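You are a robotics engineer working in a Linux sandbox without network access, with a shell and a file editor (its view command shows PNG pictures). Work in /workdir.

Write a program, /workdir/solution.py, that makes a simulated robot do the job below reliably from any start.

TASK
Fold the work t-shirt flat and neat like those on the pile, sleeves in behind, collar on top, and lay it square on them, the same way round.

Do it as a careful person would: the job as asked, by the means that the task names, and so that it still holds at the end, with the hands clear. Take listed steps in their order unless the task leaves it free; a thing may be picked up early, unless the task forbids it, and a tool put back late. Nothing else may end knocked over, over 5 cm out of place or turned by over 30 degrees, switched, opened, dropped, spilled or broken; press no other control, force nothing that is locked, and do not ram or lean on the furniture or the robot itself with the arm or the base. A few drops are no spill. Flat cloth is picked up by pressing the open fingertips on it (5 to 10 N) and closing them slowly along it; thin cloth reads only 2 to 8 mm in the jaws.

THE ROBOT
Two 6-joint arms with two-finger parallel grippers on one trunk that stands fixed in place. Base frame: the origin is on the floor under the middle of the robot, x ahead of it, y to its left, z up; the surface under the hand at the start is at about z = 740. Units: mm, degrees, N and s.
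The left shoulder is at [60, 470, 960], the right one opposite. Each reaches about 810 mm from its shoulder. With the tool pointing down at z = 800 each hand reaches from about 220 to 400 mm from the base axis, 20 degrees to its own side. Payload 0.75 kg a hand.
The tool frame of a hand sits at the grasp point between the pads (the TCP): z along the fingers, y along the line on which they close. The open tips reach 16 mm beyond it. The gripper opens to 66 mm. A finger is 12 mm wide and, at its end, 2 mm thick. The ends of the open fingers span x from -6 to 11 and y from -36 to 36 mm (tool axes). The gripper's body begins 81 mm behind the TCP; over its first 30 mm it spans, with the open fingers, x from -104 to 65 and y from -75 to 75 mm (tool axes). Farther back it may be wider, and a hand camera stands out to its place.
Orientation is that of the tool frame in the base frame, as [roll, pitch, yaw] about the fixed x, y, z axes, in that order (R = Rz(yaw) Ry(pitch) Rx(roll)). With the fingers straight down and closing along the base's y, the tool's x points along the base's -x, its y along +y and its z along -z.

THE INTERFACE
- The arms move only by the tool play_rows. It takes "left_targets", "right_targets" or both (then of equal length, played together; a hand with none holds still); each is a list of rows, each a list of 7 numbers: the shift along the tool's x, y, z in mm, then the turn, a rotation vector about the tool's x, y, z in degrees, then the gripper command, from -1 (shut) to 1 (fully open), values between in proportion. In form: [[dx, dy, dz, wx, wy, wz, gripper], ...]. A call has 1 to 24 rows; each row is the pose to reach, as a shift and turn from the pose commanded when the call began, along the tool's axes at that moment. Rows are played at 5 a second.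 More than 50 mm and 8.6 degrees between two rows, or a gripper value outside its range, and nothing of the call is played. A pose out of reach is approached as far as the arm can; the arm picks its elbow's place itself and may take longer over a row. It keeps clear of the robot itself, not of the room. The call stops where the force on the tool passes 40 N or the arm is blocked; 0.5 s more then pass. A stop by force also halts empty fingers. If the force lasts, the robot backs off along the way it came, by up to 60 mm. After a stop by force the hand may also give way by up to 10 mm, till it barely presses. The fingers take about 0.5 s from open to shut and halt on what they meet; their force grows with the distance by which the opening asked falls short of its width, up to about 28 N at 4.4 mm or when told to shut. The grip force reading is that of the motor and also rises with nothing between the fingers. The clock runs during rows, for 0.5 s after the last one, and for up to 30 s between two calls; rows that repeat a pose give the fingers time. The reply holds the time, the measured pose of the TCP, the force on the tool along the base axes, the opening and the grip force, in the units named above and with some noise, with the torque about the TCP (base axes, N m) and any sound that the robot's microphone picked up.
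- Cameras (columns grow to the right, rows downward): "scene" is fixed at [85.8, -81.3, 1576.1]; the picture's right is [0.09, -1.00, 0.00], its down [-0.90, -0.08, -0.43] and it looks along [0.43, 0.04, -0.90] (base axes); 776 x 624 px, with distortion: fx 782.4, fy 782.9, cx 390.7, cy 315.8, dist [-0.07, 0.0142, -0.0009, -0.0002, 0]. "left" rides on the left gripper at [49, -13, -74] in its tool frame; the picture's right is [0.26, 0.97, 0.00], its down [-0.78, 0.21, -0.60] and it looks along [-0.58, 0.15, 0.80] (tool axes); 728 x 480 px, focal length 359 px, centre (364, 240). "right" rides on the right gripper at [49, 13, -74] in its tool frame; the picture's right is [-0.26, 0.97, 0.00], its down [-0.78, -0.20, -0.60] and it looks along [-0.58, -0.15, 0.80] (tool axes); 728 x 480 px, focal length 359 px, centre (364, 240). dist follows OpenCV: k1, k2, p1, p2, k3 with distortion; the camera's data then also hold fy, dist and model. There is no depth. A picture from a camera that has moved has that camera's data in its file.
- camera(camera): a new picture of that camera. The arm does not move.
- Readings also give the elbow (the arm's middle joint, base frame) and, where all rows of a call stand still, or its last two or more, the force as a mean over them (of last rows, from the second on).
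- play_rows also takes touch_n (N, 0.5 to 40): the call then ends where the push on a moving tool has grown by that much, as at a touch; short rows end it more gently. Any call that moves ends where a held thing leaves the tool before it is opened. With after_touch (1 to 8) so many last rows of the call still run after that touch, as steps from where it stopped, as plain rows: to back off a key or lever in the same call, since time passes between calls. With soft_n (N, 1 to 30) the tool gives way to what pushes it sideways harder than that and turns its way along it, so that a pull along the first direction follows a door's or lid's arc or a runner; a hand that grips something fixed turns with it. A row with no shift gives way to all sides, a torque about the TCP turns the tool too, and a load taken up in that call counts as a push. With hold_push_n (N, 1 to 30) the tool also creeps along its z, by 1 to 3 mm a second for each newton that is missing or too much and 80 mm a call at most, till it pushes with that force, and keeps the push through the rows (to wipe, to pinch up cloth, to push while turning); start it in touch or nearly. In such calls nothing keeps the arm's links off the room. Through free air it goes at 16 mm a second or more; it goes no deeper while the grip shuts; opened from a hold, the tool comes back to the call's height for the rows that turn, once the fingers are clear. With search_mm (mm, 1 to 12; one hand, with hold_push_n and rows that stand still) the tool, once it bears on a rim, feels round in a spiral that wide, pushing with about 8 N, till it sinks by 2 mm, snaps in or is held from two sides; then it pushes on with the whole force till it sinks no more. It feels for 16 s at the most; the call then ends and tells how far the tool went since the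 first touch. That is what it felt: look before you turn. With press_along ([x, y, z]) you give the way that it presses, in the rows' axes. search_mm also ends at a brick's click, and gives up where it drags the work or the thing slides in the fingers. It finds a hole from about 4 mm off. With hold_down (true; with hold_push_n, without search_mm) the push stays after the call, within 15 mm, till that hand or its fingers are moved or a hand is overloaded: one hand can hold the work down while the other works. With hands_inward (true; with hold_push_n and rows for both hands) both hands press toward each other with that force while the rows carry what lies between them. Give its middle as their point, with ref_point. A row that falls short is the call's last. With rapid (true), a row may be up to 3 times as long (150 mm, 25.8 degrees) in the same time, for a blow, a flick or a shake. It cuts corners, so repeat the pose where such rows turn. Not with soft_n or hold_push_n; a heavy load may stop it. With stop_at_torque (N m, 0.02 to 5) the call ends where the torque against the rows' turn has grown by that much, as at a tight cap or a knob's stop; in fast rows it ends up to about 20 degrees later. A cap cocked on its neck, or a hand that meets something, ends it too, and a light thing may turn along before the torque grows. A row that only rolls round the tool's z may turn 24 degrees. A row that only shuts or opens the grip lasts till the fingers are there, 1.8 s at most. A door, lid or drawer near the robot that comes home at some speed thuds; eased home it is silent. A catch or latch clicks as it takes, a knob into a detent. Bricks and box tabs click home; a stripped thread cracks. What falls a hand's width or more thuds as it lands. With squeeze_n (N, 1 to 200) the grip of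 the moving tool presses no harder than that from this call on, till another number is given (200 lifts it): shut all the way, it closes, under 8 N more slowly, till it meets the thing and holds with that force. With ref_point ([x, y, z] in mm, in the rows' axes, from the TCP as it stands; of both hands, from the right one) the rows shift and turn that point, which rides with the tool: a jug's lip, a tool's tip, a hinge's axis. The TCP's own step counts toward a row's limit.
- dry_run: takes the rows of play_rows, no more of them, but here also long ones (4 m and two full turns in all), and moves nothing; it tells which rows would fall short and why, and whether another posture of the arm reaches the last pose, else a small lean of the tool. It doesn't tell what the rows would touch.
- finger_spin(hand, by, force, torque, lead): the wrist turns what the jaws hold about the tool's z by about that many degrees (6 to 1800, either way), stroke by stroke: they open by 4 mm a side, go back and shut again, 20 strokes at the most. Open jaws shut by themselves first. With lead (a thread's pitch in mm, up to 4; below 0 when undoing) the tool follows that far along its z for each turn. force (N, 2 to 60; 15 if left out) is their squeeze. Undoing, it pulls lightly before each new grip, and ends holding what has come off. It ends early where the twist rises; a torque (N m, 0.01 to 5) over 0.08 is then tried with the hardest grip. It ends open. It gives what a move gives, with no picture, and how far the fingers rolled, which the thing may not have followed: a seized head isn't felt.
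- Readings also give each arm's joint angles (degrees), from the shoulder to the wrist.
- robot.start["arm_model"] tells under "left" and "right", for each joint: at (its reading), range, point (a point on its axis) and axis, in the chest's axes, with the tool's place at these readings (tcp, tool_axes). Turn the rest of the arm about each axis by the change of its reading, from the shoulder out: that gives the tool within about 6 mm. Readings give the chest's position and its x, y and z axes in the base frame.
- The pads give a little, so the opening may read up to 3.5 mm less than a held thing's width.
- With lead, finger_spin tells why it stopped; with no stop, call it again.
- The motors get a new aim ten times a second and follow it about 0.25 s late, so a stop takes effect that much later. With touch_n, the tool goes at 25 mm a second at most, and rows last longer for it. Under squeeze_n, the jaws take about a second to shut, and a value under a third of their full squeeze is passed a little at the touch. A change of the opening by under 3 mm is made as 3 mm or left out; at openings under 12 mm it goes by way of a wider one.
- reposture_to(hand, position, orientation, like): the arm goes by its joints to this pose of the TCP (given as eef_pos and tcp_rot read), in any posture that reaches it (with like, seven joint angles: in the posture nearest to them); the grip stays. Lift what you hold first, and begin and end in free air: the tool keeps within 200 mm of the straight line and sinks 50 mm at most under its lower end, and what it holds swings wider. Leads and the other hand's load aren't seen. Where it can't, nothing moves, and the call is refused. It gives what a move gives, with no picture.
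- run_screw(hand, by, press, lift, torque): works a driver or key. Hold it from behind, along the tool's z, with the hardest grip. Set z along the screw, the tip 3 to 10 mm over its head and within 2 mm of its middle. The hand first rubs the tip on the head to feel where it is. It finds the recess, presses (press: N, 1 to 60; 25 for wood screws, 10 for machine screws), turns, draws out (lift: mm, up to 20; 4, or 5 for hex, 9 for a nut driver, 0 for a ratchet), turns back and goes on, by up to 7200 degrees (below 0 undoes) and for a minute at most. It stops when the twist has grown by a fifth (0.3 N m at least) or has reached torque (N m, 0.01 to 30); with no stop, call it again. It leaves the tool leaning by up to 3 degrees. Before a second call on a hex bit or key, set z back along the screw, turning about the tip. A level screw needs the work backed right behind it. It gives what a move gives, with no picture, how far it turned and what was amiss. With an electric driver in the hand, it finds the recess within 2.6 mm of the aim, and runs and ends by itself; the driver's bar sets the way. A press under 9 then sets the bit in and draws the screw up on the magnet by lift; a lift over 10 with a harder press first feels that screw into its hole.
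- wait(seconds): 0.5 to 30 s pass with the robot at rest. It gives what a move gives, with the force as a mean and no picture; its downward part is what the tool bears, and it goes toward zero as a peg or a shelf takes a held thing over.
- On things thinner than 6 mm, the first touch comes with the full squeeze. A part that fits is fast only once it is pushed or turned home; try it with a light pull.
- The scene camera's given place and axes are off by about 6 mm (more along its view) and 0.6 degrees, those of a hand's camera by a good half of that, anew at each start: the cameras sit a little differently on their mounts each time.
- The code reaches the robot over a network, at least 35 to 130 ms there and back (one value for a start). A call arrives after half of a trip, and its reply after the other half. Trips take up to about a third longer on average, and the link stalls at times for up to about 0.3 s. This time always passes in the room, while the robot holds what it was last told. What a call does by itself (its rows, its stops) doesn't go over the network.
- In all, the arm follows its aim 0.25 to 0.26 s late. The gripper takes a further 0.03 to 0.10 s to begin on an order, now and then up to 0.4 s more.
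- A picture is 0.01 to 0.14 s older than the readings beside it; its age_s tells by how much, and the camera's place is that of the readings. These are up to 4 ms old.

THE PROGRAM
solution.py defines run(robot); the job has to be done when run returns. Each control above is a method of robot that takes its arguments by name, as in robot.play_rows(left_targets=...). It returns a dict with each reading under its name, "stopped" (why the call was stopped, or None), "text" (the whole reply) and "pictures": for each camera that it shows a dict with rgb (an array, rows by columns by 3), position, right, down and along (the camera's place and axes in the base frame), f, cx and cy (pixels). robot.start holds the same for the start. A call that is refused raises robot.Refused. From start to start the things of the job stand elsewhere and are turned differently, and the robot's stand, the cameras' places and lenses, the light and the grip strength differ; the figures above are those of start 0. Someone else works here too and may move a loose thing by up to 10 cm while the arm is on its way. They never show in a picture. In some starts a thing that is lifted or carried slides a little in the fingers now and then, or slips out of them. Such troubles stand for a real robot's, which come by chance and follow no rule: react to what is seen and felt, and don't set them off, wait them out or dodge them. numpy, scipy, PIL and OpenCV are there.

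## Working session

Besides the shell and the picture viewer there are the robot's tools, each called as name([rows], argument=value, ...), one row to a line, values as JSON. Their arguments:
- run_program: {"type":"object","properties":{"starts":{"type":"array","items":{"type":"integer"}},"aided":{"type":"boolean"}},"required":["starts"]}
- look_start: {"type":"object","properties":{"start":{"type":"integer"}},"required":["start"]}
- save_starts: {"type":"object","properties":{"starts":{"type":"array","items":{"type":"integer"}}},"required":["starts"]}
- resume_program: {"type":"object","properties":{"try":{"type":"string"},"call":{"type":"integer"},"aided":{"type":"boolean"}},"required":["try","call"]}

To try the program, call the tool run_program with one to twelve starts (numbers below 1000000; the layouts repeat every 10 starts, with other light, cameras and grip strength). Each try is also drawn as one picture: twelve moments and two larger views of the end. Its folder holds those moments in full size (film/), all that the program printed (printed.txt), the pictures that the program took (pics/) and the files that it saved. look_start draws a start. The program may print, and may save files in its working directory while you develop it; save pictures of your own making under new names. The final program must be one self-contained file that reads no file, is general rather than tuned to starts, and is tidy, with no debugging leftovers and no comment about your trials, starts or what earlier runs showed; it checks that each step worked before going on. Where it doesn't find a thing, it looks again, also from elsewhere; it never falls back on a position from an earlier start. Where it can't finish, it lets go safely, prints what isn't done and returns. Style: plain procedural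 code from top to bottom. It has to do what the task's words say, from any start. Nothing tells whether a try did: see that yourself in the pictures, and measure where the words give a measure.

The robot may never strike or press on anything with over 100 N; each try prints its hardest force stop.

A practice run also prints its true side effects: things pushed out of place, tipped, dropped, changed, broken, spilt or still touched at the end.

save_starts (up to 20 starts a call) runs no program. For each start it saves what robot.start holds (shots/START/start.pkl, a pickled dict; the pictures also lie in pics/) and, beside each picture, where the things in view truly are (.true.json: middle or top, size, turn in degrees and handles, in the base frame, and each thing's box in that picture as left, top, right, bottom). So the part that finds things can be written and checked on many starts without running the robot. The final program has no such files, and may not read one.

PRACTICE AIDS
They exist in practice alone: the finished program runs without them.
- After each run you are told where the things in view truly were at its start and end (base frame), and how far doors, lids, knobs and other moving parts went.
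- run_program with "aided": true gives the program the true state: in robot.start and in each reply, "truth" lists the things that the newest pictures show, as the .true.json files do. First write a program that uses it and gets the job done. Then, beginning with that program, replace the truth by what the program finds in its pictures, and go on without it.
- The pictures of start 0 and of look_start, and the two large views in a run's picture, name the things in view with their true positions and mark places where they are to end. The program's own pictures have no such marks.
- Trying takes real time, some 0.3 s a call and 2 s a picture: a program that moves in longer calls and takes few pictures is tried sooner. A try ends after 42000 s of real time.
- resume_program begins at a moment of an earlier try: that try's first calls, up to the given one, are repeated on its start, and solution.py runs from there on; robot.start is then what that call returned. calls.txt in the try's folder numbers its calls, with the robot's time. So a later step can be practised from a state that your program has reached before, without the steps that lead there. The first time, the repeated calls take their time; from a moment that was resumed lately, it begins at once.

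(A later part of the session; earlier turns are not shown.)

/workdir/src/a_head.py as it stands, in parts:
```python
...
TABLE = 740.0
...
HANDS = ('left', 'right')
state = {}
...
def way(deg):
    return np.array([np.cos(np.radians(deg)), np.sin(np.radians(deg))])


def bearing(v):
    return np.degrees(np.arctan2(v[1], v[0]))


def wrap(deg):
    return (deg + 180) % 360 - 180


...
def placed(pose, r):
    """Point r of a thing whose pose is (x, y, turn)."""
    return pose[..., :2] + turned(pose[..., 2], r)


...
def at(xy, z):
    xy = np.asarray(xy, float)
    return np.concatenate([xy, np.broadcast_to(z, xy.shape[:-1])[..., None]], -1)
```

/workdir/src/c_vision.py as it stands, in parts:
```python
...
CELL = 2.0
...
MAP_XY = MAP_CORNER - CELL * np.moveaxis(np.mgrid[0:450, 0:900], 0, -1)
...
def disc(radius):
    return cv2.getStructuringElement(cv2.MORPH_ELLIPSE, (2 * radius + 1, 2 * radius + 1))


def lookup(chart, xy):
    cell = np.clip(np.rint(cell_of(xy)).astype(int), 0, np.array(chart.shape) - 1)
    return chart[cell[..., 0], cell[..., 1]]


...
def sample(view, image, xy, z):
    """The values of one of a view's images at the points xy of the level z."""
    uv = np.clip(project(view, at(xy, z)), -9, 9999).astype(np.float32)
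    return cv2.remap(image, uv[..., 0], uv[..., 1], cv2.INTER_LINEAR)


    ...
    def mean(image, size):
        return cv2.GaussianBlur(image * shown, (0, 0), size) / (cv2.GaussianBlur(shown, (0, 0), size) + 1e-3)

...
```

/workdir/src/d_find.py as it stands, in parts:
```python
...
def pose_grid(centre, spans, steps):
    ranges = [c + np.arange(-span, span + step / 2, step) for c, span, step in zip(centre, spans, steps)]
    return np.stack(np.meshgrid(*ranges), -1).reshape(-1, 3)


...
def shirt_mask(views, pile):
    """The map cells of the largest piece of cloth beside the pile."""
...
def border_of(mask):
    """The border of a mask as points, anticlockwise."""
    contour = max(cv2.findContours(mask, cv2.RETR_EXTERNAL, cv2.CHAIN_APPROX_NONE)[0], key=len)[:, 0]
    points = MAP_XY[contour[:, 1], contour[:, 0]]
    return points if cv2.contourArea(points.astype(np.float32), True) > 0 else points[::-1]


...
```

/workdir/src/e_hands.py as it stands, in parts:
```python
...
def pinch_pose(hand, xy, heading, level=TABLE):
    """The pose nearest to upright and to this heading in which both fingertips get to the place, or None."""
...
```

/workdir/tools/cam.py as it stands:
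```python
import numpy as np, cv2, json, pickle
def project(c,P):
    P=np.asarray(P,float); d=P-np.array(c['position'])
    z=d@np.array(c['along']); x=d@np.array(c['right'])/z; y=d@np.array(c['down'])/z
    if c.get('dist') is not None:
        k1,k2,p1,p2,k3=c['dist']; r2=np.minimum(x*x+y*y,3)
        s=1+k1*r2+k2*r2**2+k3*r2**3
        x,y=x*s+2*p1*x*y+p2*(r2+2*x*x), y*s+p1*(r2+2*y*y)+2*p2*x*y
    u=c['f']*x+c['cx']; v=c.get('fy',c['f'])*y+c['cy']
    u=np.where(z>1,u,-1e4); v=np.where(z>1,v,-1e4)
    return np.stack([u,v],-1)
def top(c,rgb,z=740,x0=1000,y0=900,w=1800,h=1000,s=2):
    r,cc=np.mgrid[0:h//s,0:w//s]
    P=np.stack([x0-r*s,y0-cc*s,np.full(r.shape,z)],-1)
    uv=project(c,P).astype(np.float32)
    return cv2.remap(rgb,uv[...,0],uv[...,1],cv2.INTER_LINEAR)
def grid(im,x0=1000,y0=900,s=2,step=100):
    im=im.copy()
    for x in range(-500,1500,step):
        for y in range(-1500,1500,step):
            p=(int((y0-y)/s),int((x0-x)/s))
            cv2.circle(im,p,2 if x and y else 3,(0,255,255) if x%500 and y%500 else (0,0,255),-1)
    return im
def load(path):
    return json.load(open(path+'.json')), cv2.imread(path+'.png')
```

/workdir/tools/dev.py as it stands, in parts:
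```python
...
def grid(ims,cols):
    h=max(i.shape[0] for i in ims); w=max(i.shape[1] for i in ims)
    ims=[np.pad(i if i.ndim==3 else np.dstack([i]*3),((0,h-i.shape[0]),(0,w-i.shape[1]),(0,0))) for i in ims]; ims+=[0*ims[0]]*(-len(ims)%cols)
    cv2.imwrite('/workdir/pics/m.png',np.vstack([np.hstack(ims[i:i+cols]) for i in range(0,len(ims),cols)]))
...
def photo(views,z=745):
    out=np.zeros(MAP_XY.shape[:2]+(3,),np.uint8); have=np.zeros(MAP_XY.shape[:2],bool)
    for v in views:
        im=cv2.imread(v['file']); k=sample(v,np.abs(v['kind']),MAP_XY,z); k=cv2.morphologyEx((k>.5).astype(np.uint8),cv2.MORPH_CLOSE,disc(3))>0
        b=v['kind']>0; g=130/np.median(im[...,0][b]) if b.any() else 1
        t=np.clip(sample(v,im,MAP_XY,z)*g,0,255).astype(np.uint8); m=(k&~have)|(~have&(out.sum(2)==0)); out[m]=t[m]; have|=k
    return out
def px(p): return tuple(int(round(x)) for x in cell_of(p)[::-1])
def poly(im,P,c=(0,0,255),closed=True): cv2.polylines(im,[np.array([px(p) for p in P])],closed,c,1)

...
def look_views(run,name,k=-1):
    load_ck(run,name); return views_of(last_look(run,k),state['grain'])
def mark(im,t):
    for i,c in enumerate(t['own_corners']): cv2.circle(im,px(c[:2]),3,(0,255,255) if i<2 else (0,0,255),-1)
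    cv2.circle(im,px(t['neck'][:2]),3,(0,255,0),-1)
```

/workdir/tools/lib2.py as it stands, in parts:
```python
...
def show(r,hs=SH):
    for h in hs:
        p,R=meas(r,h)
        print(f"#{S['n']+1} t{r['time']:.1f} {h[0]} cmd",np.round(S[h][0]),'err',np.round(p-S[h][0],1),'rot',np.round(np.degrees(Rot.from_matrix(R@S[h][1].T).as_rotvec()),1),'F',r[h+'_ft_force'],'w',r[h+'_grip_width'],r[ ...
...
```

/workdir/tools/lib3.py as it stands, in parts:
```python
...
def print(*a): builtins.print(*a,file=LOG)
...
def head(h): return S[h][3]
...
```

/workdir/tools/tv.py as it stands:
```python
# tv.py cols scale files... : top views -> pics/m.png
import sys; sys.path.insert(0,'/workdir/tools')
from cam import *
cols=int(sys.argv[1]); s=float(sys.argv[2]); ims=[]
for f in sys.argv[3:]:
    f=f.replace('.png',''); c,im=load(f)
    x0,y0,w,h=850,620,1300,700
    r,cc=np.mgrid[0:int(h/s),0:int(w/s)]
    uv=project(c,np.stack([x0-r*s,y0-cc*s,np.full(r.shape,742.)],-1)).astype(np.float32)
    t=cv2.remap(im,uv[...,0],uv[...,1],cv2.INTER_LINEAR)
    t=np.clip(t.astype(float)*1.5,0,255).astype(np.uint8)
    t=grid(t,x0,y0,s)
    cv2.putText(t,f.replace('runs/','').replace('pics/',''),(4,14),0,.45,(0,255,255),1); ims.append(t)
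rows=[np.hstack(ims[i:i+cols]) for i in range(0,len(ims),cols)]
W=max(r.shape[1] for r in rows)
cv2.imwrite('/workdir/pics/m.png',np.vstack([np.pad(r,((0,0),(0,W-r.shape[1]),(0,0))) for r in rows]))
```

```bash
cd /workdir && cat exp.py tools/hooks.py tools/dev.py tools/mk.py tools/mock.py tools/pv.py; ls runs | tail -30; ls runs/044_start20 runs/044_start20/pics
```

```text
def run(robot):
    begin(robot)
    try:
        views = see_pile(); state['home'] = state['pile']
        mask = shirt_mask(views, state['pile'])
        lay_out_long(first_reachable('left', tips_of(mask, [0, .2])))
        views, mask = see_shirt()
        slide_pile(out_of_the_way, 50)
        checkpoint('rope')
        stretch_out(mask)
        views, mask = see_shirt()
        checkpoint('spread')
    except Exception:
        note(_tb.format_exc())


import pickle as _pickle, zlib as _zlib, base64 as _b64, traceback as _tb
_LOG = open('log.txt', 'w', buffering=1)
np.set_printoptions(suppress=True, linewidth=200, precision=1)
def note(*a): print(*[round(float(x), 2) if isinstance(x, (float, np.floating)) else x for x in a], file=_LOG)
def trace_move(rows):
    state['n'] = state.get('n', 0) + 1; r = state['reply']
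    for h in rows:
        note(f" #{state['n']} t{r['time']:.1f} {h[0]}", np.round(state[h][:6]).astype(int), 'err', np.round(measured(h) - aim(h)).astype(int), 'F', np.round(r[h + '_ft_force']).astype(int), 'w', r[h + '_grip_width'], r[h + '_gripper_force'])
    if r['stopped'] or 'short' in r['text']: note('STOP', r['stopped'], [l for l in r['text'].split('\n') if 'short' in l])
def trace_picture(camera, r):
    state['n'] = state.get('n', 0) + 1
    note(f" #{state['n']} picture", camera)
    for t in r.get('truth', []):
        if t['name'] == 'work t-shirt':
            state['true_shirt'] = t
            if camera == 'scene': note('  TRUE shirt', np.array(t['own_corners']).astype(int).tolist(), np.array(t['neck']).astype(int).tolist(), t['lies_open'], t['top_z'])
    T = sorted([t for t in r.get('truth', []) if t['name'].startswith('folded')], key=lambda t: t['centre'][2])
    if len(T) == 2:
        state['true_pile'] = np.array([[*t['centre'][:2], t['yaw'] + 90] for t in T])
        if camera == 'right': note('  TRUE pile', *state['true_pile'])
def checkpoint(name):
    d = {k: v for k, v in state.items() if k not in ('robot', 'reply')}; d['grain'] = np.clip(np.rint(d['grain'] * 30), -127, 127).astype(np.int8)
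    open(f"ck_{name}_{state['n']}.bin", 'wb').write(_zlib.compress(_pickle.dumps(d))); note('CHECKPOINT', name, state['n'])
def restore(robot):
    try: blob = open(RESUME_FILE, 'rb').read()
    except Exception as e: note('cannot read', e); blob = _b64.b64decode(RESUME_BLOB)
    state.update(_pickle.loads(_zlib.decompress(blob)), robot=robot, reply=robot.start); state['grain'] = state['grain'].astype(np.float32) / 30
import glob,json,os,re,time,sys
for f in sorted(glob.glob('/workdir/src/[a-y]_*.py')): exec(compile(open(f).read(),f,'exec'))
np.set_printoptions(suppress=True,linewidth=200,precision=1)
def picture(f):
    f=f.replace('.png',''); c=json.load(open(f+'.json')); c['rgb']=cv2.imread(f+'.png')[...,::-1].copy(); return c
def pics(run,cam=''): return sorted(glob.glob(f'/workdir/runs/{run}/pics/*{cam}.png'))
def grid(ims,cols):
    h=max(i.shape[0] for i in ims); w=max(i.shape[1] for i in ims)
    ims=[np.pad(i if i.ndim==3 else np.dstack([i]*3),((0,h-i.shape[0]),(0,w-i.shape[1]),(0,0))) for i in ims]; ims+=[0*ims[0]]*(-len(ims)%cols)
    cv2.imwrite('/workdir/pics/m.png',np.vstack([np.hstack(ims[i:i+cols]) for i in range(0,len(ims),cols)]))
def views_of(files,grain=None):
    state.setdefault('change',{h:np.zeros(6) for h in HANDS})
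    out=[]; state['grain']=np.zeros(MAP_XY.shape[:2],np.float32) if grain is None else grain
    class R:
        def camera(s,camera): return {'pictures':{camera:picture(f)}}
    state['robot']=R()
    for f in files:
        v=take_view(f[:-4].split('_')[-1])
        if v is not None: v['file']=f; out.append(v)
    return out
def trace_picture(*a): pass
def photo(views,z=745):
    out=np.zeros(MAP_XY.shape[:2]+(3,),np.uint8); have=np.zeros(MAP_XY.shape[:2],bool)
    for v in views:
        im=cv2.imread(v['file']); k=sample(v,np.abs(v['kind']),MAP_XY,z); k=cv2.morphologyEx((k>.5).astype(np.uint8),cv2.MORPH_CLOSE,disc(3))>0
        b=v['kind']>0; g=130/np.median(im[...,0][b]) if b.any() else 1
        t=np.clip(sample(v,im,MAP_XY,z)*g,0,255).astype(np.uint8); m=(k&~have)|(~have&(out.sum(2)==0)); out[m]=t[m]; have|=k
    return out
def px(p): return tuple(int(round(x)) for x in cell_of(p)[::-1])
def poly(im,P,c=(0,0,255),closed=True): cv2.polylines(im,[np.array([px(p) for p in P])],closed,c,1)

def note(*a): pass
def trace_move(*a): pass
def checkpoint(*a): pass
import pickle,zlib
def load_ck(run,name):
    f=sorted(glob.glob(f'/workdir/runs/{run}/ck_{name}*.bin'),key=lambda f:int(f[:-4].split('_')[-1]))[-1]
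    state.update(pickle.loads(zlib.decompress(open(f,'rb').read()))); state['grain']=state['grain'].astype(np.float32)/30
    return int(f[:-4].split('_')[-1])
def last_look(run,k=-1):
    F=pics(run); i=[i for i,f in enumerate(F) if 'scene' in f and '/000_' not in f][k]; return [f for f in F[i:i+4] if f==F[i] or 'scene' not in f][:3+(len(F)>i+3 and int(F[i+3].split('/')[-1][:3])-int(F[i+2].split('/')[-1][:3])<=3 and 'left' in F[i+3])]
def look_views(run,name,k=-1):
    load_ck(run,name); return views_of(last_look(run,k),state['grain'])
def mark(im,t):
    for i,c in enumerate(t['own_corners']): cv2.circle(im,px(c[:2]),3,(0,255,255) if i<2 else (0,0,255),-1)
    cv2.circle(im,px(t['neck'][:2]),3,(0,255,0),-1)
# mk.py final | mk.py dev | mk.py exp.py [run checkpointname]
import sys,glob,re,base64
src=''.join(open(f).read() for f in sorted(glob.glob('/workdir/src/*.py')))
if sys.argv[1]=='final':
    out=''.join(l for l in src.splitlines(True) if not l.rstrip().endswith('#D'))
else:
    out=src+open('/workdir/tools/hooks.py').read()
    if sys.argv[1]!='dev':
        if len(sys.argv)>2:
            f=sorted(glob.glob(f'/workdir/runs/{sys.argv[2]}/ck_{sys.argv[3]}*.bin'))[-1]; print(f)
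            out+=f'RESUME_FILE={f!r}\nRESUME_BLOB={base64.b64encode(open(f,"rb").read()).decode()!r}\n'
        out+=open(sys.argv[1]).read()
open('/workdir/solution.py','w').write(out)
# mock.py run : plays solution.py against the pictures of a run, to catch plain errors
import sys,glob,json,os,cv2,numpy as np
from scipy.spatial.transform import Rotation as Rot
os.chdir('/tmp'); G={}; exec(compile(open('/workdir/solution.py').read(),'solution','exec'),G)
run=sys.argv[1]; F={c:[f for f in sorted(glob.glob(f'/workdir/runs/{run}/pics/*_{c}.png')) if '/000_' not in f] for c in ('scene','left','right')}
class R:
    class Refused(Exception): pass
    def __init__(s):
        s.P={'left':np.array([285.,47,1069]),'right':np.array([309.,-172,1081])}; s.A={h:np.diag([-1.,1,-1]) for h in s.P}; s.g={h:1 for h in s.P}; s.t=0; s.start=s.rep()
    def rep(s):
        r={'time':s.t,'stopped':None,'text':''}
        for h in s.P:
            p=s.P[h].copy(); p[2]=max(p[2],756); r.update({h+'_eef_pos':p,h+'_tcp_rot':Rot.from_matrix(s.A[h]).as_euler('xyz',degrees=True),h+'_grip_width':max(4,33*(s.g[h]+1)),h+'_gripper_force':20,h+'_ft_force':[0,0,0]})
        return r
    def play_rows(s,rapid=False,**k):
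        for h in s.P:
            T=k.get(h+'_targets')
            if T:
                T=np.array(T); assert len(T)<=24; m=3 if rapid else 1
                assert np.linalg.norm(np.diff(np.r_[[[0,0,0]],T[:,:3]],axis=0),axis=1).max()<=50*m and np.abs(T[:,6]).max()<=1
                s.P[h]=s.P[h]+s.A[h]@T[-1,:3]; s.A[h]=s.A[h]@Rot.from_rotvec(T[-1,3:6],degrees=True).as_matrix(); s.g[h]=T[-1,6]; n=len(T)
        s.t+=n*.2+.5; return s.rep()
    def camera(s,camera):
        f=F[camera][0]; c=json.load(open(f[:-4]+'.json')); c['rgb']=cv2.imread(f)[...,::-1].copy(); return {**s.rep(),'pictures':{camera:c}}
G['reading_error']=lambda h:(np.zeros(3),np.zeros(3))
G['run'](R()); print(open('/tmp/log.txt').read())
# pv.py cols cx cy axis z files... : top views in the pile's frame (collar up) with the 286x372 box -> pics/m.png
import sys; sys.path.insert(0,'/workdir/tools')
from cam import *
def pview(f,cx,cy,ax,z,s=.8,hu=250,hv=210):
    c,im=load(f.replace('.png','')); r,cc=np.mgrid[0:int(2*hu/s),0:int(2*hv/s)]; u=hu-r*s; v=hv-cc*s; a=np.radians(ax)
    uv=project(c,np.stack([cx+u*np.cos(a)-v*np.sin(a),cy+u*np.sin(a)+v*np.cos(a),np.full(r.shape,z)],-1)).astype(np.float32)
    t=cv2.remap(im,uv[...,0],uv[...,1],cv2.INTER_CUBIC).astype(float)
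    b=(t[...,0]>t[...,2]*1.2); g=140/max(np.median(t[...,0][b]),20) if b.any() else 1
    t=np.clip(t*g,0,255).astype(np.uint8)
    cv2.rectangle(t,(int((hv-143)/s),int((hu-186)/s)),(int((hv+143)/s),int((hu+186)/s)),(0,0,255),1)
    cv2.putText(t,f.replace('runs/','').replace('pics/',''),(4,14),0,.45,(0,0,255),1); return t
if __name__=='__main__':
    cols=int(sys.argv[1]); cx,cy,ax,z=map(float,sys.argv[2:6]); ims=[pview(f,cx,cy,ax,z) for f in sys.argv[6:]]
    rows=[np.hstack(ims[i:i+cols]) for i in range(0,len(ims),cols)]; W=max(r.shape[1] for r in rows)
    cv2.imwrite('/workdir/pics/m.png',np.vstack([np.pad(r,((0,0),(0,W-r.shape[1]),(0,0))) for r in rows]))
041_start2
041_start3
041_start4
041_start5
041_start6
041_start7
041_start8
041_start9
042_start0
042_start4
043_start10
043_start11
043_start12
043_start13
043_start14
043_start15
043_start16
043_start17
043_start18
043_start19
044_start20
044_start21
044_start22
044_start23
044_start24
044_start25
044_start26
044_start27
044_start28
044_start29
runs/044_start20:
calls.txt
ck_rope_22.bin
ck_spread_42.bin
film
film.png
log.txt
pics
printed.txt
solution.py

runs/044_start20/pics:
000_left.json
000_left.png
000_right.json
000_right.png
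000_scene.json
000_scene.png
002_scene.json
002_scene.png
003_left.json
003_left.png
004_right.json
004_right.png
008_left.json
008_left.png
023_scene.json
023_scene.png
024_left.json
024_left.png
025_right.json
025_right.png
027_left.json
027_left.png
031_left.json
031_left.png
032_right.json
032_right.png
047_scene.json
047_scene.png
048_left.json
048_left.png
049_right.json
049_right.png
051_left.json
051_left.png
```

```bash
cd /workdir
cat > /tmp/b.py <<'E'
exec(open('/workdir/tools/dev.py').read())
ims=[]
for s in (20,21,24,26,29,25):
    V=look_views(f'044_start{s}','spread'); im=photo(V); mark(im,state['true_shirt']); ims.append(im[90:430,150:600])
grid(ims,3)
E
python3 /tmp/b.py; tail -32 runs/044_start20/log.txt; cat runs/044_start20/calls.txt | tail -15
```

```text
reading error right [10.1  8.1 -7.4] [-1.  -0.9  4.2]
 #27 t43.6 l [ 506  564  790 -134    1    0] err [ 1 -3  0] F [0 0 1] w 65.9 0.0
 #27 t43.6 r [366 -79 798 115  -1   1] err [1 2 4] F [-2  0  1] w 65.9 0.0
 #28 t44.8 l [ 505  567  757 -134    1    0] err [ 2 -6  2] F [0 1 6] w 65.9 0.1
 #28 t44.8 r [365 -81 761 115  -1   1] err [2 5 5] F [1 0 2] w 65.9 0.1
 #29 t45.5 l [ 505  567  754 -134    1    0] err [ 2 -5  4] F [-2 -1  9] w 65.9 0.1
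 #29 t45.5 r [365 -81 755 115  -1   1] err [2 5 5] F [0 1 1] w 65.9 0.1
 #30 t46.3 r [365 -81 748 115  -1   1] err [ 2  5 10] F [-2 -1 10] w 65.9 0.0
pinch left miss [ 1.2 -2.7  2.4]
pinch right miss [ 0.9  2.5 -6. ]
 #31 t48.5 l [ 506  568  754 -134    1    0] err [ 2 -3  4] F [-4  1 10] w 5.1 3.6
 #31 t48.5 r [366 -82 748 115  -1   1] err [-2  5 10] F [-6 -5 13] w 4.2 10.9
 #32 t49.8 l [ 506  568  799 -134    1    0] err [ -6  -6 -14] F [ 2  1 -4] w 3.0 33.3
 #32 t49.8 r [366 -82 793 115  -1   1] err [-3  0 -9] F [ 4  3 -3] w 4.0 10.5
 #33 t55.2 l [ 333  528 1003  -60   10    3] err [-3  0  2] F [0 0 1] w 3.0 33.2
 #33 t55.2 r [ 360 -105 1003   30    5    9] err [-2  0  0] F [-5 -3 -2] w 3.8 10.0
 #34 t57.3 l [530 518 850 -60   0   0] err [-5 -2 -5] F [-7 -1  1] w 3.0 33.3
 #34 t57.3 r [ 640 -105  820   30   23   14] err [-6  3 -2] F [-8 -5  0] w 3.8 10.4
 #35 t58.3 l [530 503 800 -60   0   0] err [ 0 -2  1] F [0 1 2] w 3.0 32.8
 #35 t58.3 r [635 -90 795  30  24  15] err [ 0 -1  0] F [2 0 1] w 3.8 10.1
 #36 t60.7 l [530 503 920 -60   0   0] err [ -4  -3 -15] F [ 0  0 -3] w 65.9 0.0
 #36 t60.7 r [635 -90 915  30  27  17] err [ -1  -2 -16] F [ 0 -1 -3] w 65.9 0.0
 #37 t64.1 l [ 380  260 1320  135   33  -22] err [-2  5  0] F [-3  2 -6] w 65.9 0.1
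 #37 t64.1 r [ 400 -420 1330 -160   38    6] err [-4  1 -1] F [-3  0 -7] w 65.9 0.0
 #38 picture scene
  TRUE shirt [[319, 241, 747], [520, 496, 742], [256, 406, 741], [642, -133, 754]] [357, 64, 742] 0.49 785.0
 #39 picture left
 #40 picture right
pile [ 507.5 -424.    20.4] 0.74
 #41 t67.2 l [ 390  470 1290  165   30    0] err [-1  3 -1] F [ 3 -1  4] w 65.9 0.0
 #42 picture left
CHECKPOINT spread 42
28 44.8 s play_rows
29 45.5 s play_rows
30 46.3 s play_rows
31 48.5 s play_rows
32 49.8 s play_rows
33 55.2 s play_rows
34 57.3 s play_rows
35 58.3 s play_rows
36 60.7 s play_rows
37 64.1 s play_rows
38 64.2 s camera
39 64.4 s camera
40 64.9 s camera
41 67.2 s play_rows
42 67.2 s camera
```

View /workdir/pics/m.png

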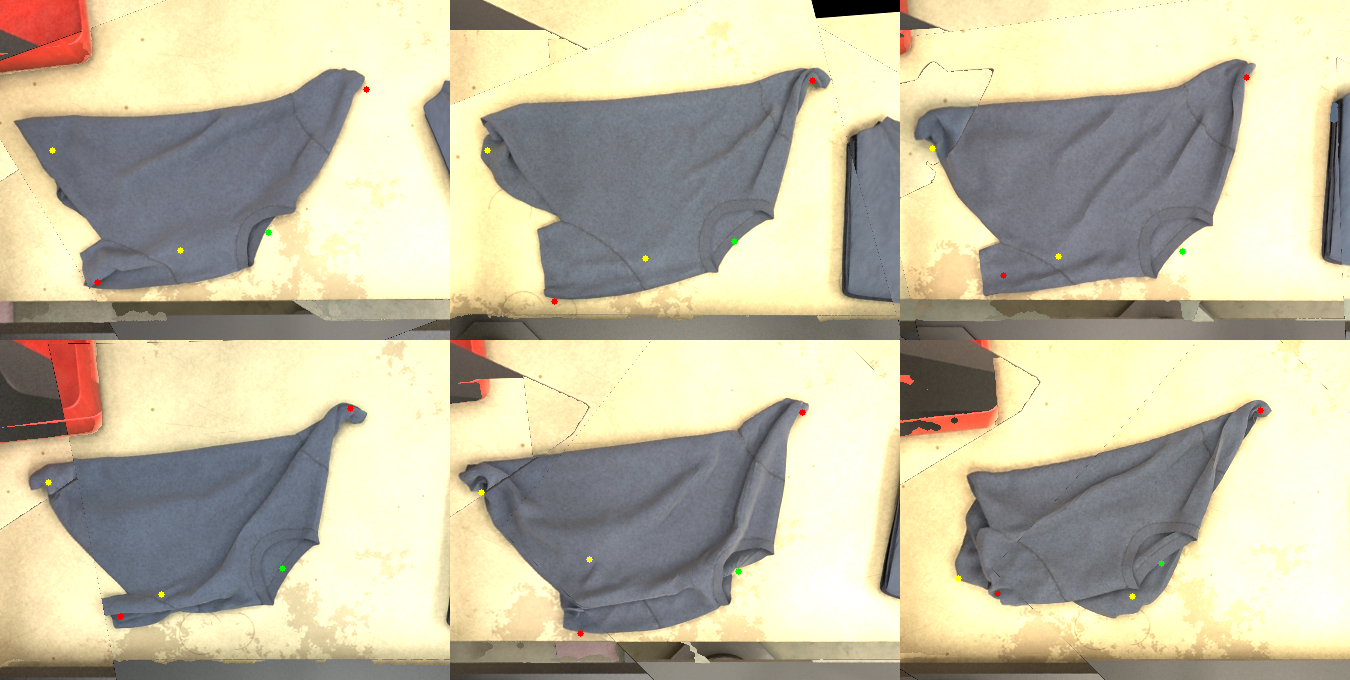

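```bash
cd /workdir && cat > /tmp/b.py <<'E'
exec(open('/workdir/tools/dev.py').read())
ims=[]
for s,c in ((20,(345,85)),(21,(340,65)),(24,(330,80)),(26,(370,80)),(29,(360,60)),(25,(360,100))):
    V=look_views(f'044_start{s}','spread')
    r,cc=np.mgrid[0:220,0:220]; xy=np.array(c)+np.stack([110-r,110-cc],-1)*1.2
    for v in V:
        g=sample(v,v['grey'],xy,745); k=sample(v,v['kind'],xy,745)>.5
        m=np.median(g[k]) if k.any() else 0
        ims.append(np.clip(128+(g-m)*330,0,255).astype(np.uint8))
    ims+= [ims[0]*0]*(4-len(V))
grid(ims,8)
E
python3 /tmp/b.py
```

```text
(no output)
```

View /workdir/pics/m.png

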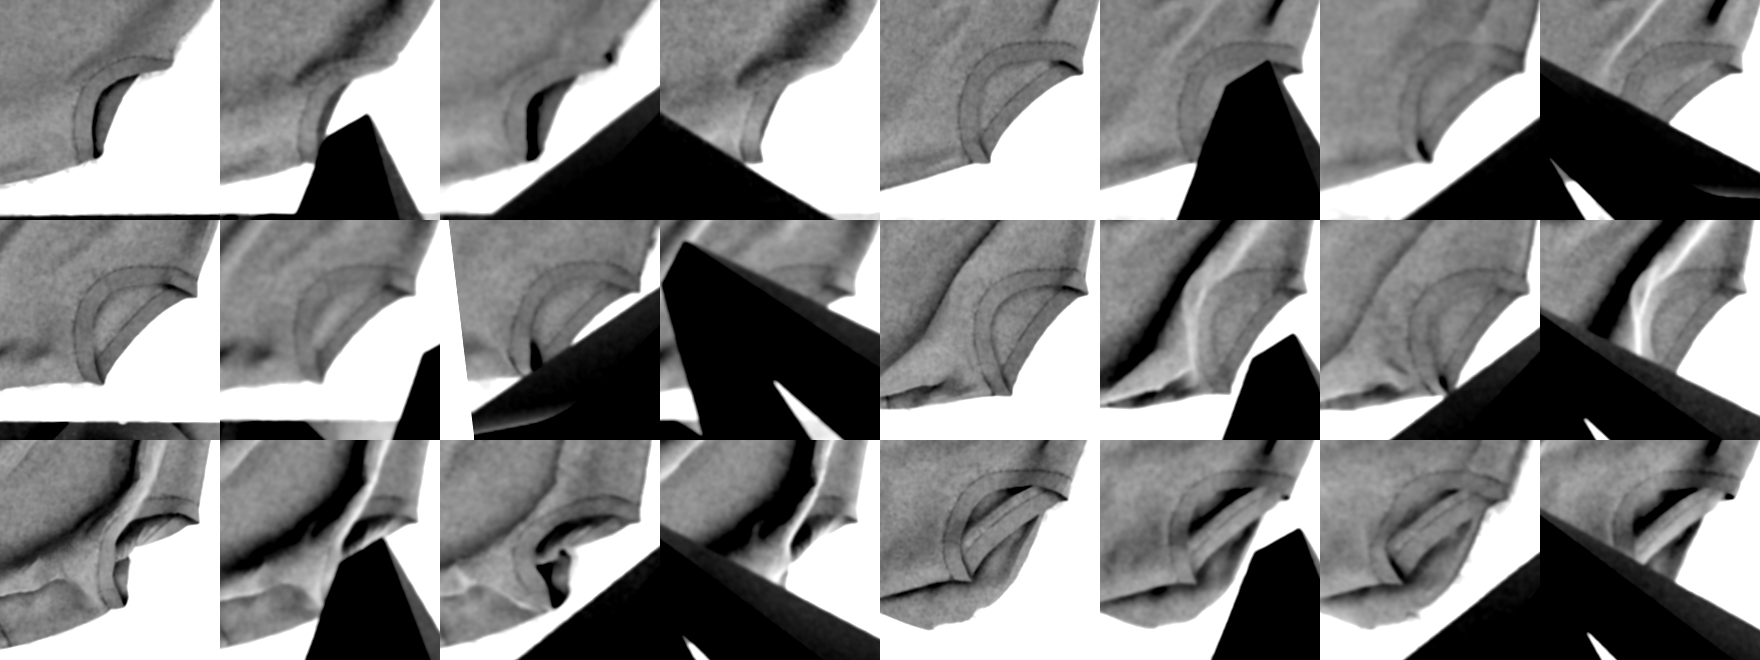

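```bash
cd /workdir && cat > /tmp/collar.py <<'E'
def seam_chart(view, level):
    """Thin dark lines in the cloth, as complex numbers whose angle is twice that of the line's normal."""
    cloth = cv2.erode((sample(view, view['kind'], MAP_XY, level) > 0.5).astype(np.uint8), disc(3))
    grey = sample(view, view['grey'], MAP_XY, level)
    xx, xy, yy = (gaussian_filter(grey, 1.3, order=order) for order in ((2, 0), (1, 1), (0, 2)))
    across = xx - yy + 2j * xy
    dark = np.maximum(xx + yy + np.abs(across), 0)
    strength = np.tanh((dark / (3 * np.median(dark[cloth > 0]) + 1e-6)) ** 2) * cloth
    return gaussian_filter(strength * np.exp(1j * np.angle(across)), 1.3)


def collar_scores(seams, poses):
    """How well both edges of the collar's front band show at these poses (middle between its peaks, way to the head)."""
    t = np.radians(np.linspace(-78, 78, 25))
    best = -1
    for depth in (52, 60, 67, 74, 81):
        arcs = [np.stack([-(depth + band) * np.cos(t) ** 1.1, (73 + band) * np.sin(t)], -1) for band in (0, 20)]
        normals = np.concatenate([np.gradient(arc, axis=0) @ [1j, -1] for arc in arcs])
        found = lookup(seams, placed(poses[:, None], np.concatenate(arcs)))
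        angle = np.angle(normals) + np.radians(poses[:, 2:])
        best = np.maximum(best, (found * np.exp(-2j * angle)).real.mean(1))
    return best
E
cat > /tmp/b.py <<'E'
exec(open('/workdir/tools/dev.py').read())
exec(open('/tmp/collar.py').read())
ims=[]
for s in (20,21,24,26,29,25,23,27):
    V=look_views(f'044_start{s}','spread'); mask=shirt_mask(V,state['pile']); B=border_of(mask)[::2]
    t0=time.time()
    S=seam_chart(V[0],745)
    d=B[:,None]-B[None]; n=np.linalg.norm(d,axis=-1); i,j=np.nonzero((n>135)&(n<168))
    P=at((B[i]+B[j])/2,bearing(d[i,j].T)-90)
    sc=collar_scores(S,P); k=sc.argmax(); far=np.linalg.norm(P[:,:2]-P[k,:2],axis=1)>40
    G=pose_grid(P[k],(16,16,10),(2,2,2)); g=collar_scores(S,G)
    print(s,len(P),P[k],round(sc[k],2),round(sc[far].max(),2),'refined',G[g.argmax()],round(g.max(),2),round(time.time()-t0,1))
    im=np.clip(np.abs(S)*400,0,255).astype(np.uint8); im=np.dstack([im]*3); poly(im,B,(255,100,0))
    poly(im,placed(G[g.argmax()],[[0,77],[0,-77],[-95,0]]))
    ims.append(im[90:430,150:600])
grid(ims,4)
E
python3 /tmp/b.py
```

```text
20 9304 [ 342.    66.  -129.4] 0.26 0.17 refined [ 346.    68.  -133.4] 0.31 0.3
21 10238 [ 334.    14.  -136.1] 0.44 0.16 refined [ 330.    10.  -138.1] 0.47 0.3
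24 9402 [ 321.    36.  -137.6] 0.38 0.19 refined [ 311.    26.  -131.6] 0.47 0.3
26 9584 [ 355.   15. -129.] 0.32 0.13 refined [ 351.    1. -119.] 0.43 0.3
29 9138 [ 340.    11.  -134.4] 0.34 0.19 refined [ 342.     9.  -142.4] 0.34 0.3
25 8330 [ 361.    56.  -124.1] 0.36 0.13 refined [ 365.    62.  -130.1] 0.39 0.3
23 11224 [ 206.   307.  -188.2] 0.24 0.16 refined [ 214.   299.  -192.2] 0.26 0.4
27 10136 [ 458.   479.  -233.4] 0.19 0.19 refined [ 456.   471.  -227.4] 0.2 0.3
```

View /workdir/pics/m.png

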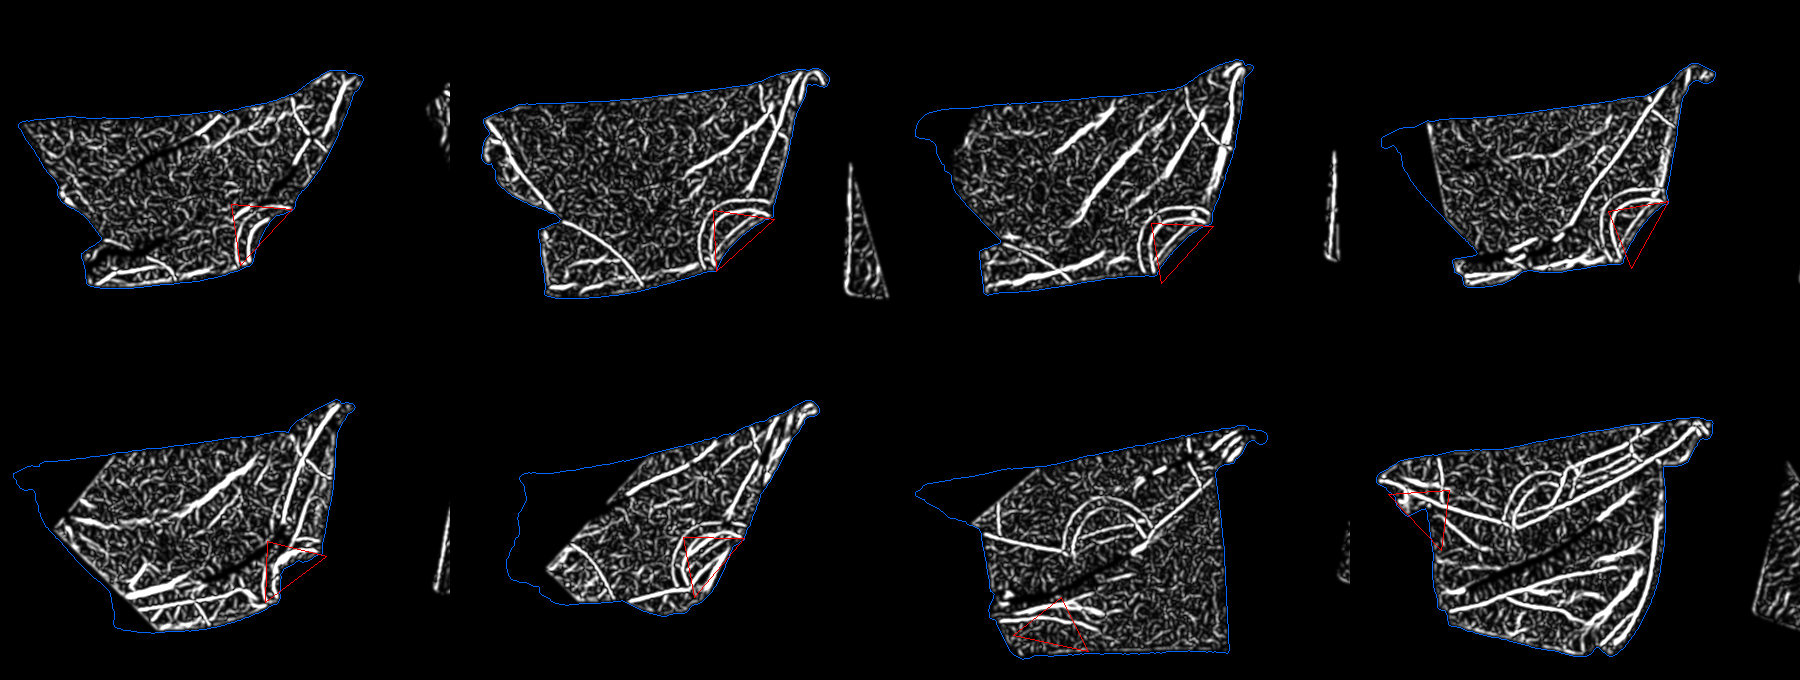

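```bash
cd /workdir && tail -32 runs/044_start22/log.txt | cut -c1-150; grep -h "pinch .* miss" runs/044_*/log.txt runs/043_*/log.txt | awk '{print $2,$NF}' | tr -d ']' | tr '\n' ';'; tail -20 runs/044_start28/log.txt | cut -c1-150
```

```text
 #3 picture left
 #4 picture right
pile [ 400.5 -319.5   15.6] 0.66
 #5 t7.6 l [281 257 956 -15   0   0] err [3 1 3] F [ 0 -1  2] w 66.0 0.0
 #6 t9.0 l [281 257 906 -15   0   0] err [2 2 4] F [0 0 2] w 66.0 0.0
 #7 picture left
reading error left [4.  5.4 8.2] [ 0.8  0.3 -2.1]
 #8 t11.0 l [277 251 783 -13   0  -1] err [5 2 6] F [2 0 2] w 66.0 0.1
 #9 t12.2 l [272 250 743 -13   0  -1] err [ 7  1 12] F [-3  7 33] w 66.0 0.3
pinch left miss [ 1.4 -0.7  6.9]
 #10 t13.1 l [271 250 743 -13   0  -1] err [ 9  6 12] F [0 6 8] w 62.4 0.0
STOP stopped in row 2 (left hand): the force on the tool passed its limit at 49 N (the readings are from after the stop); the commanded pose is now th
 #11 t14.3 l [271 250 743 -13   0  -1] err [ 9  3 12] F [-1 -2  4] w 43.4 0.1
STOP stopped in row 3 (left hand): the force on the tool passed its limit at 54 N (the readings are from after the stop); the commanded pose is now th
 #12 t15.6 l [271 250 743 -13   0  -1] err [10  6 12] F [1 2 4] w 19.1 2.3
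STOP stopped in row 3 (left hand): the force on the tool passed its limit at 48 N (the readings are from after the stop); the commanded pose is now th
 #13 t16.8 l [271 250 743 -13   0  -1] err [11  7 12] F [0 0 5] w 8.2 3.3
STOP stopped in row 4 (left hand): the force on the tool passed its limit at 44 N (the readings are from after the stop); the commanded pose is now th
Traceback (most recent call last):
  File "solution.py", line 788, in run
    lay_out_long(first_reachable('left', tips_of(mask, [0, .2])))
    ~~~~~~~~~~~~^^^^^^^^^^^^^^^^^^^^^^^^^^^^^^^^^^^^^^^^^^^^^^^^^
  File "solution.py", line 721, in lay_out_long
    pinch({'left': pose})
    ~~~~~^^^^^^^^^^^^^^^^
  File "solution.py", line 539, in pinch
    shut(poses)
    ~~~~^^^^^^^
  File "solution.py", line 237, in shut
    raise Trouble('the fingers did not close')
<run_path>.Trouble: the fingers did not close

left 2.1;left 2.4;right ;left 6.4;left 5.6;right 4.8;left 6.9;left -4.7;left -4.5;right 5.7;left 5.4;left 11.6;right -0.1;left -1.8;left -1.2;right ;left 6.9;left 6.5;right -0.5;left 6.3;left 9.1;right 3.5;left 1.8;left 1.4;right 4.9;left 4.6;left 6.5;right 4.1;left -2.1;left ;left -1.5;left 4.1;left -4.5;left 0.9;left 5.1;left 3.5;left ;left 3.1;pinch left miss [ 0.1 -2.6  1.4]
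pinch right miss [-0.2 -0.   4.9]
 #29 t50.6 l [ 454  523  750 -131   -2    0] err [-4  2  6] F [-14   1  21] w 0.0 25.4
 #29 t50.6 r [328 -81 748 104  -1  -3] err [-7  7  8] F [-6 -4 12] w 3.5 32.8
 #30 t51.4 l [ 454  523  795 -131   -2    0] err [ -7  -6 -10] F [ 0  1 -2] w 0.0 25.2
 #30 t51.4 r [328 -81 793 104  -1  -3] err [  0  -3 -10] F [ 0  0 -3] w 3.2 33.3
Traceback (most recent call last):
  File "solution.py", line 792, in run
    stretch_out(mask)
    ~~~~~~~~~~~^^^^^^
  File "solution.py", line 738, in stretch_out
    pinch({'left': left, 'right': right})
    ~~~~~^^^^^^^^^^^^^^^^^^^^^^^^^^^^^^^^
  File "solution.py", line 541, in pinch
    check_hold(poses)
    ~~~~~~~~~~^^^^^^^
  File "solution.py", line 243, in check_hold
    raise Trouble(f'the {hand} hand holds no cloth')
<run_path>.Trouble: the left hand holds no cloth
```

```bash
cd /workdir && ls runs | grep -E "^02[45]|^03[5-9]"; sed -n '/^def run/,$p' runs/025_start0/solution.py | cut -c1-220; echo ------; sed -n '/^def run/,$p' runs/035_start0/solution.py | cut -c1-220;  echo ------; sed -n '/^def run/,$p' runs/039_start0/solution.py | cut -c1-220; grep -h -B3 "^pinch .* miss" runs/044_*/log.txt runs/043_*/log.txt | grep "#" | tr -d '[]' | awk '{printf "%s:%d/%d ",$3,$6+$13,$17}'
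```

```text
024_start0
025_start0
035_start0
036_start0
037_start0
038_start0
039_start0
def run(robot):
    init(robot)
    def P(y,yaw,xf=590,L=280):
        return [([520,y,1400],yaw,None,50),([270,y,1410],yaw,None,50),([262,y,1400],yaw,None,50),([260,y,1390],yaw,None,50),([300,y,1330],yaw,None,50),([400,y,1280],yaw,None,40),([xf+45,y,758+L+15],yaw),([xf,y,758+L],yaw
    both(P(340,-90),P(-55,90))
    release(['left','right']); park()
------
def run(robot):
    init(robot)
    pose=bring(np.array([450,-305,np.radians(-50)]),-60); print('pose',pose)
    pinch({'left':((565,14),-20),'right':((290,14),0)})
    b=pos('left'); a=pos('right'); hl=head('left'); hr=head('right'); D=(565-290)/2+6
    move([W(b+[0,0,60])],[W(a+[0,0,60])]); look()
    th=np.degrees(pose[2])+180
    both([pair(np.array(c),z,t,D,hl,hr) for t,c,z in ((0,(440,80),1000),(20,(450,100),1200),(55,(480,60),1290),(90,(500,-50),1300),(th,world(pose,[-20,70]),1300))]); look()
------
def run(robot):
    init(robot)
    pose=np.array([443,-296,np.radians(-46)]); th=134; hl=-20; hr=0
    def go(P,**k): move([W([*world(pose,[-170,v]),790+H],hl+th,0) for v,H,_,_ in P],[W([*world(pose,[124,v]),790+H],hr+th,0) for _,_,v,H in P],**k)
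    go([(0,450,20,450),(-110,365,-90,355),(-160,320,-145,310),(-160,270,-145,265)],step=35); report(pose)
    go([(-125,240,-120,238),(88,35,88,35),(116,18,116,18)],step=30)
    release(['left','right']); park(); report(pose)
l:797/2 l:760/2 l:759/10 l:758/9 r:760/1 r:758/10 l:790/2 l:758/26 r:791/2 l:756/11 r:754/9 l:789/2 l:755/33 l:762/2 l:756/6 l:756/9 r:759/13 l:758/2 l:757/10 l:791/2 l:755/16 l:760/21 r:761/2 r:759/11 l:802/2 l:759/2 l:758/9 l:758/7 r:756/11 l:758/12 l:792/3 l:756/16 l:758/10 r:758/2 r:755/11 l:792/2 l:757/22 r:796/2 l:759/19 r:757/8 l:795/2 l:755/5 l:755/12 l:756/4 r:757/11 l:756/14 l:793/2 l:759/9 r:794/2 l:758/16 r:757/12 l:804/2 l:759/2 l:757/8 l:763/2 l:759/3 l:759/11 l:759/2 l:755/4 l:755/18 l:792/2 l:756/6 l:756/11 l:761/2 l:756/2 l:756/15 l:799/2 l:757/5 l:758/10 l:792/2 l:757/9 l:796/2 l:758/13 l:796/2 l:756/2 l:755/11 l:795/2 l:759/7 
```

```bash
cd /workdir && sed -n '/^def run/,$p' runs/025_start0/solution.py | cut -c200-; sed -n '/^def run/,$p' runs/024_start0/solution.py; grep -n -A12 "^def pair" tools/lib3.py; python3 tools/tv.py 2 1.6 $(ls runs/025_start0/pics/*scene.png | tail -1) $(ls runs/039_start0/pics/*scene.png | tail -1)
```

```text
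aw),([xf,y,758+L],yaw),([xf-L*.7,y,758+L*.7],yaw),([xf-L-5,y,775],yaw)]


def run(robot):
    init(robot)
    def P(y,yaw,xf=590,L=280):
        return [([400,y,1370],yaw,None,50),([350,y,1330],yaw,None,50),([xf+45,y,758+L+15],yaw),([xf,y,758+L],yaw),([xf-L*.7,y,758+L*.7],yaw),([xf-L-5,y,775],yaw)]
    both(P(340,-90),P(-55,90)); look()
    release(['left','right']); park()
    overview('left',[380,230,1320])
123:def pair(c,z,th,D,hl,hr,lean=0):
124-    """hands D either side of c, the left one in direction th"""
125-    e=way(th)*D; return W([*(c+e),z],hl+th,lean),W([*(c-e),z],hr+th,lean)
126-def both(pairs,**k): return move([a for a,b in pairs],[b for a,b in pairs],**k)
```

View /workdir/pics/m.png

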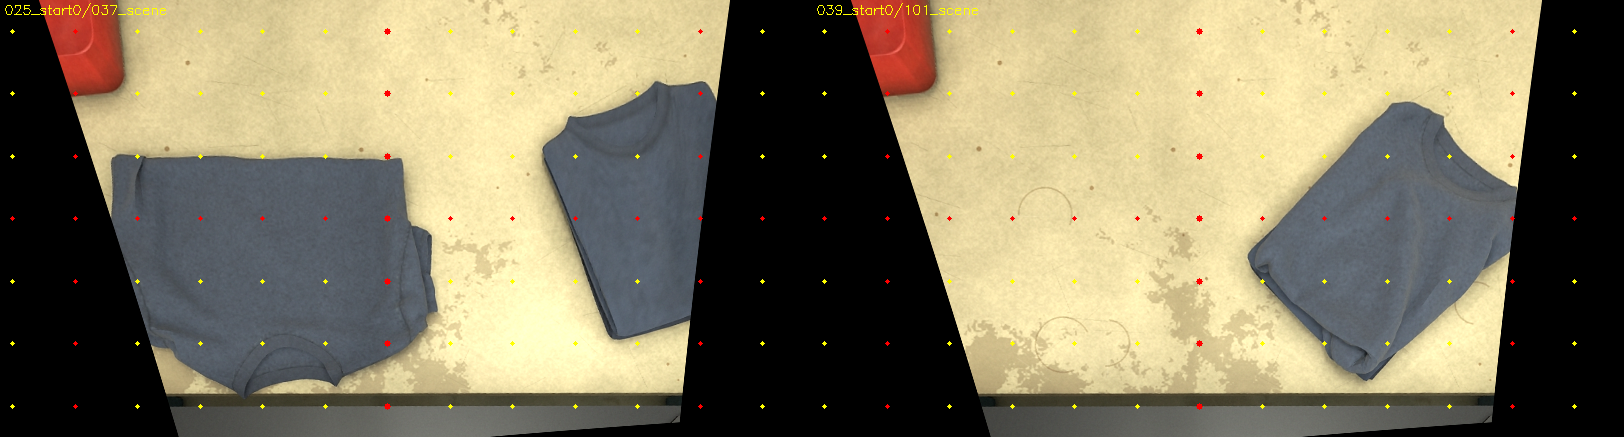

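```bash
cd /workdir && python3 - <<'E'
import re
p='src/d_find.py'; s=open(p).read().rstrip()+'\n'
s+='''

def corners_of(mask, radius, sharpness):
    """The border, and the indices on it of corners where cloth fills less than this share of a disc."""
    border, kernel = border_of(mask), disc(round(radius / CELL))
    filled = lookup(cv2.filter2D(mask.astype(np.float32), -1, kernel / kernel.sum()), border)
    least = np.min([np.roll(filled, i) for i in range(-8, 9)], axis=0)
    return border, np.flatnonzero((filled == least) & (filled < sharpness))


def seam_chart(view, level):
    """Thin dark lines in the cloth, as complex numbers whose angle is twice that of the line's normal."""
    cloth = cv2.erode((sample(view, view['kind'], MAP_XY, level) > 0.5).astype(np.uint8), disc(3))
    grey = sample(view, view['grey'], MAP_XY, level)
    xx, xy, yy = (gaussian_filter(grey, 1.3, order=order) for order in ((2, 0), (1, 1), (0, 2)))
    across = xx - yy + 2j * xy
    dark = np.maximum(xx + yy + np.abs(across), 0)
    noise = np.median(dark[cloth > 0]) if cloth.any() else 1
    return gaussian_filter(np.tanh((dark / (3 * noise + 1e-6)) ** 2) * cloth * np.exp(1j * np.angle(across)), 1.3)


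def collar_scores(seams, poses):
    """How well both edges of the collar's front band show. A pose is the middle between the collar's peaks
    and the direction of the head."""
    t = np.radians(np.linspace(-78, 78, 25))
    best = -1
    for depth in (52, 60, 67, 74, 81):
        arcs = [np.stack([-(depth + band) * np.cos(t) ** 1.1, (73 + band) * np.sin(t)], -1) for band in (0, 20)]
        normals = np.angle(np.concatenate([np.gradient(arc, axis=0) @ [1j, -1] for arc in arcs]))
        found = lookup(seams, placed(poses[:, None], np.concatenate(arcs)))
        best = np.maximum(best, (found * np.exp(-2j * (normals + np.radians(poses[:, 2:])))).real.mean(1))
    return best


def find_shoulders(views, mask):
    """For each hand the end of its shoulder and the direction from there to the collar.
    None unless collar and shoulders lie on the shirt's border, front up."""
    border, corners = corners_of(mask, 20, 0.47)
    pairs = [(a, b) for a in corners for b in corners
             if 125 < np.linalg.norm(border[b] - border[a]) < 175 and (b - a) % len(border) < 130]
    if not pairs:
        return None
    poses = np.array([[*(border[a] + border[b]) / 2, bearing(border[b] - border[a]) - 90] for a, b in pairs])
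    nudges = pose_grid((0, 0, 0), (3, 3, 3), (3, 3, 3))
    scores = np.max([collar_scores(seams, poses + nudge) for seams in [seam_chart(view, TABLE + 5) for view in views]
                     for nudge in nudges], axis=0)
    collar = poses[scores.argmax()]
    note('collar', collar, scores.max())  #D
    if scores.max() < 0.25:
        return None
    ends = {}
    for hand, peak, side in zip(HANDS, pairs[scores.argmax()], (-1, 1)):
        seam = border[(peak + side * np.arange(120)) % len(border)]
        seam = seam[:np.argmax(np.linalg.norm(seam - seam[0], axis=1) > 147) + 1]
        heading = bearing(seam[0] - seam[-1])
        slope = side * wrap(heading - collar[2]) + 90
        bulge = np.abs((seam - seam[0]) @ way(heading + 90)).max()
        note('shoulder', hand, seam[-1], heading, 'slope', slope, 'bulge', bulge)  #D
        if len(seam) < 40 or bulge > 14 or not 10 < slope < 55:
            return None
        ends[hand] = (seam[-1] + 7 * way(heading - 90 * side), heading)
    return ends

'''
open(p,'w').write(s)
E
cat > /tmp/b.py <<'E'
exec(open('/workdir/tools/dev.py').read())
def note(*a): print('  ',*[round(float(x),2) if isinstance(x,(float,np.floating)) else x for x in a])
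ims=[]
for s in (20,21,24,26,29,25,23,27):
    V=look_views(f'044_start{s}','spread'); mask=shirt_mask(V,state['pile']); print(s)
    e=find_shoulders(V,mask); im=photo(V); B,c=corners_of(mask,40,.36)
    for p in B[c]: cv2.circle(im,px(p),3,(0,255,0),-1)
    if e:
        for h,(p,hd) in e.items():
            poly(im,[p+18*way(hd+90),p-18*way(hd+90)],(0,0,255) if h=='right' else (255,0,0)); print('  ',h,pinch_pose(h,p,hd))
    ims.append(im[90:430,150:600])
grid(ims,4)
E
python3 /tmp/b.py | grep -v "^   reading"
```

```text
20
   collar [ 350.    53.  -127.2] 0.18
21
   collar [ 334.   10. -136.] 0.47
   shoulder left [242. 210.] -75.22 slope 29.18 bulge 3.28
   shoulder right [532. -80.] 166.72 slope 32.76 bulge 5.16
   left (array([250.1, 208.7, 755.7]), np.float64(-66.21727395738432), array([-4.8, 11. ]))
   right (array([528.8, -72.1, 755.2]), np.float64(166.71513351509782), array([17.5, -4.1]))
24
   collar [ 321.    36.  -137.5] 0.41
   shoulder left [254. 244.] -85.36 slope 37.87 bulge 6.52
   shoulder right [518. -66.] 163.52 slope 31.01 bulge 5.11
   left (array([261.3, 240.4, 755.5]), np.float64(-85.36453657309737), array([-1.2, 15. ]))
   right (array([515.2, -57.9, 755.2]), np.float64(163.52311860631204), array([17.3, -5.1]))
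26
   collar [ 354.    10.  -127.5] 0.37
   shoulder left [276. 202.] -82.97 slope 45.5 bulge 3.18
   shoulder right [560. -54.] 172.97 slope 30.45 bulge 6.91
   left (array([282.9, 202.9, 756. ]), np.float64(-82.9716037610504), array([ 0., -0.]))
   right (array([552.2, -46.4, 753.4]), np.float64(175.9716037610504), array([32.9, -2.3]))
29
   collar [ 344.     0.  -131.3] 0.25
25
   collar [ 358.    57.  -125.1] 0.35
   shoulder left [296. 250.] -90.77 slope 55.66 bulge 27.05
23
   collar [640.  -26.    8.9] 0.12
27
```

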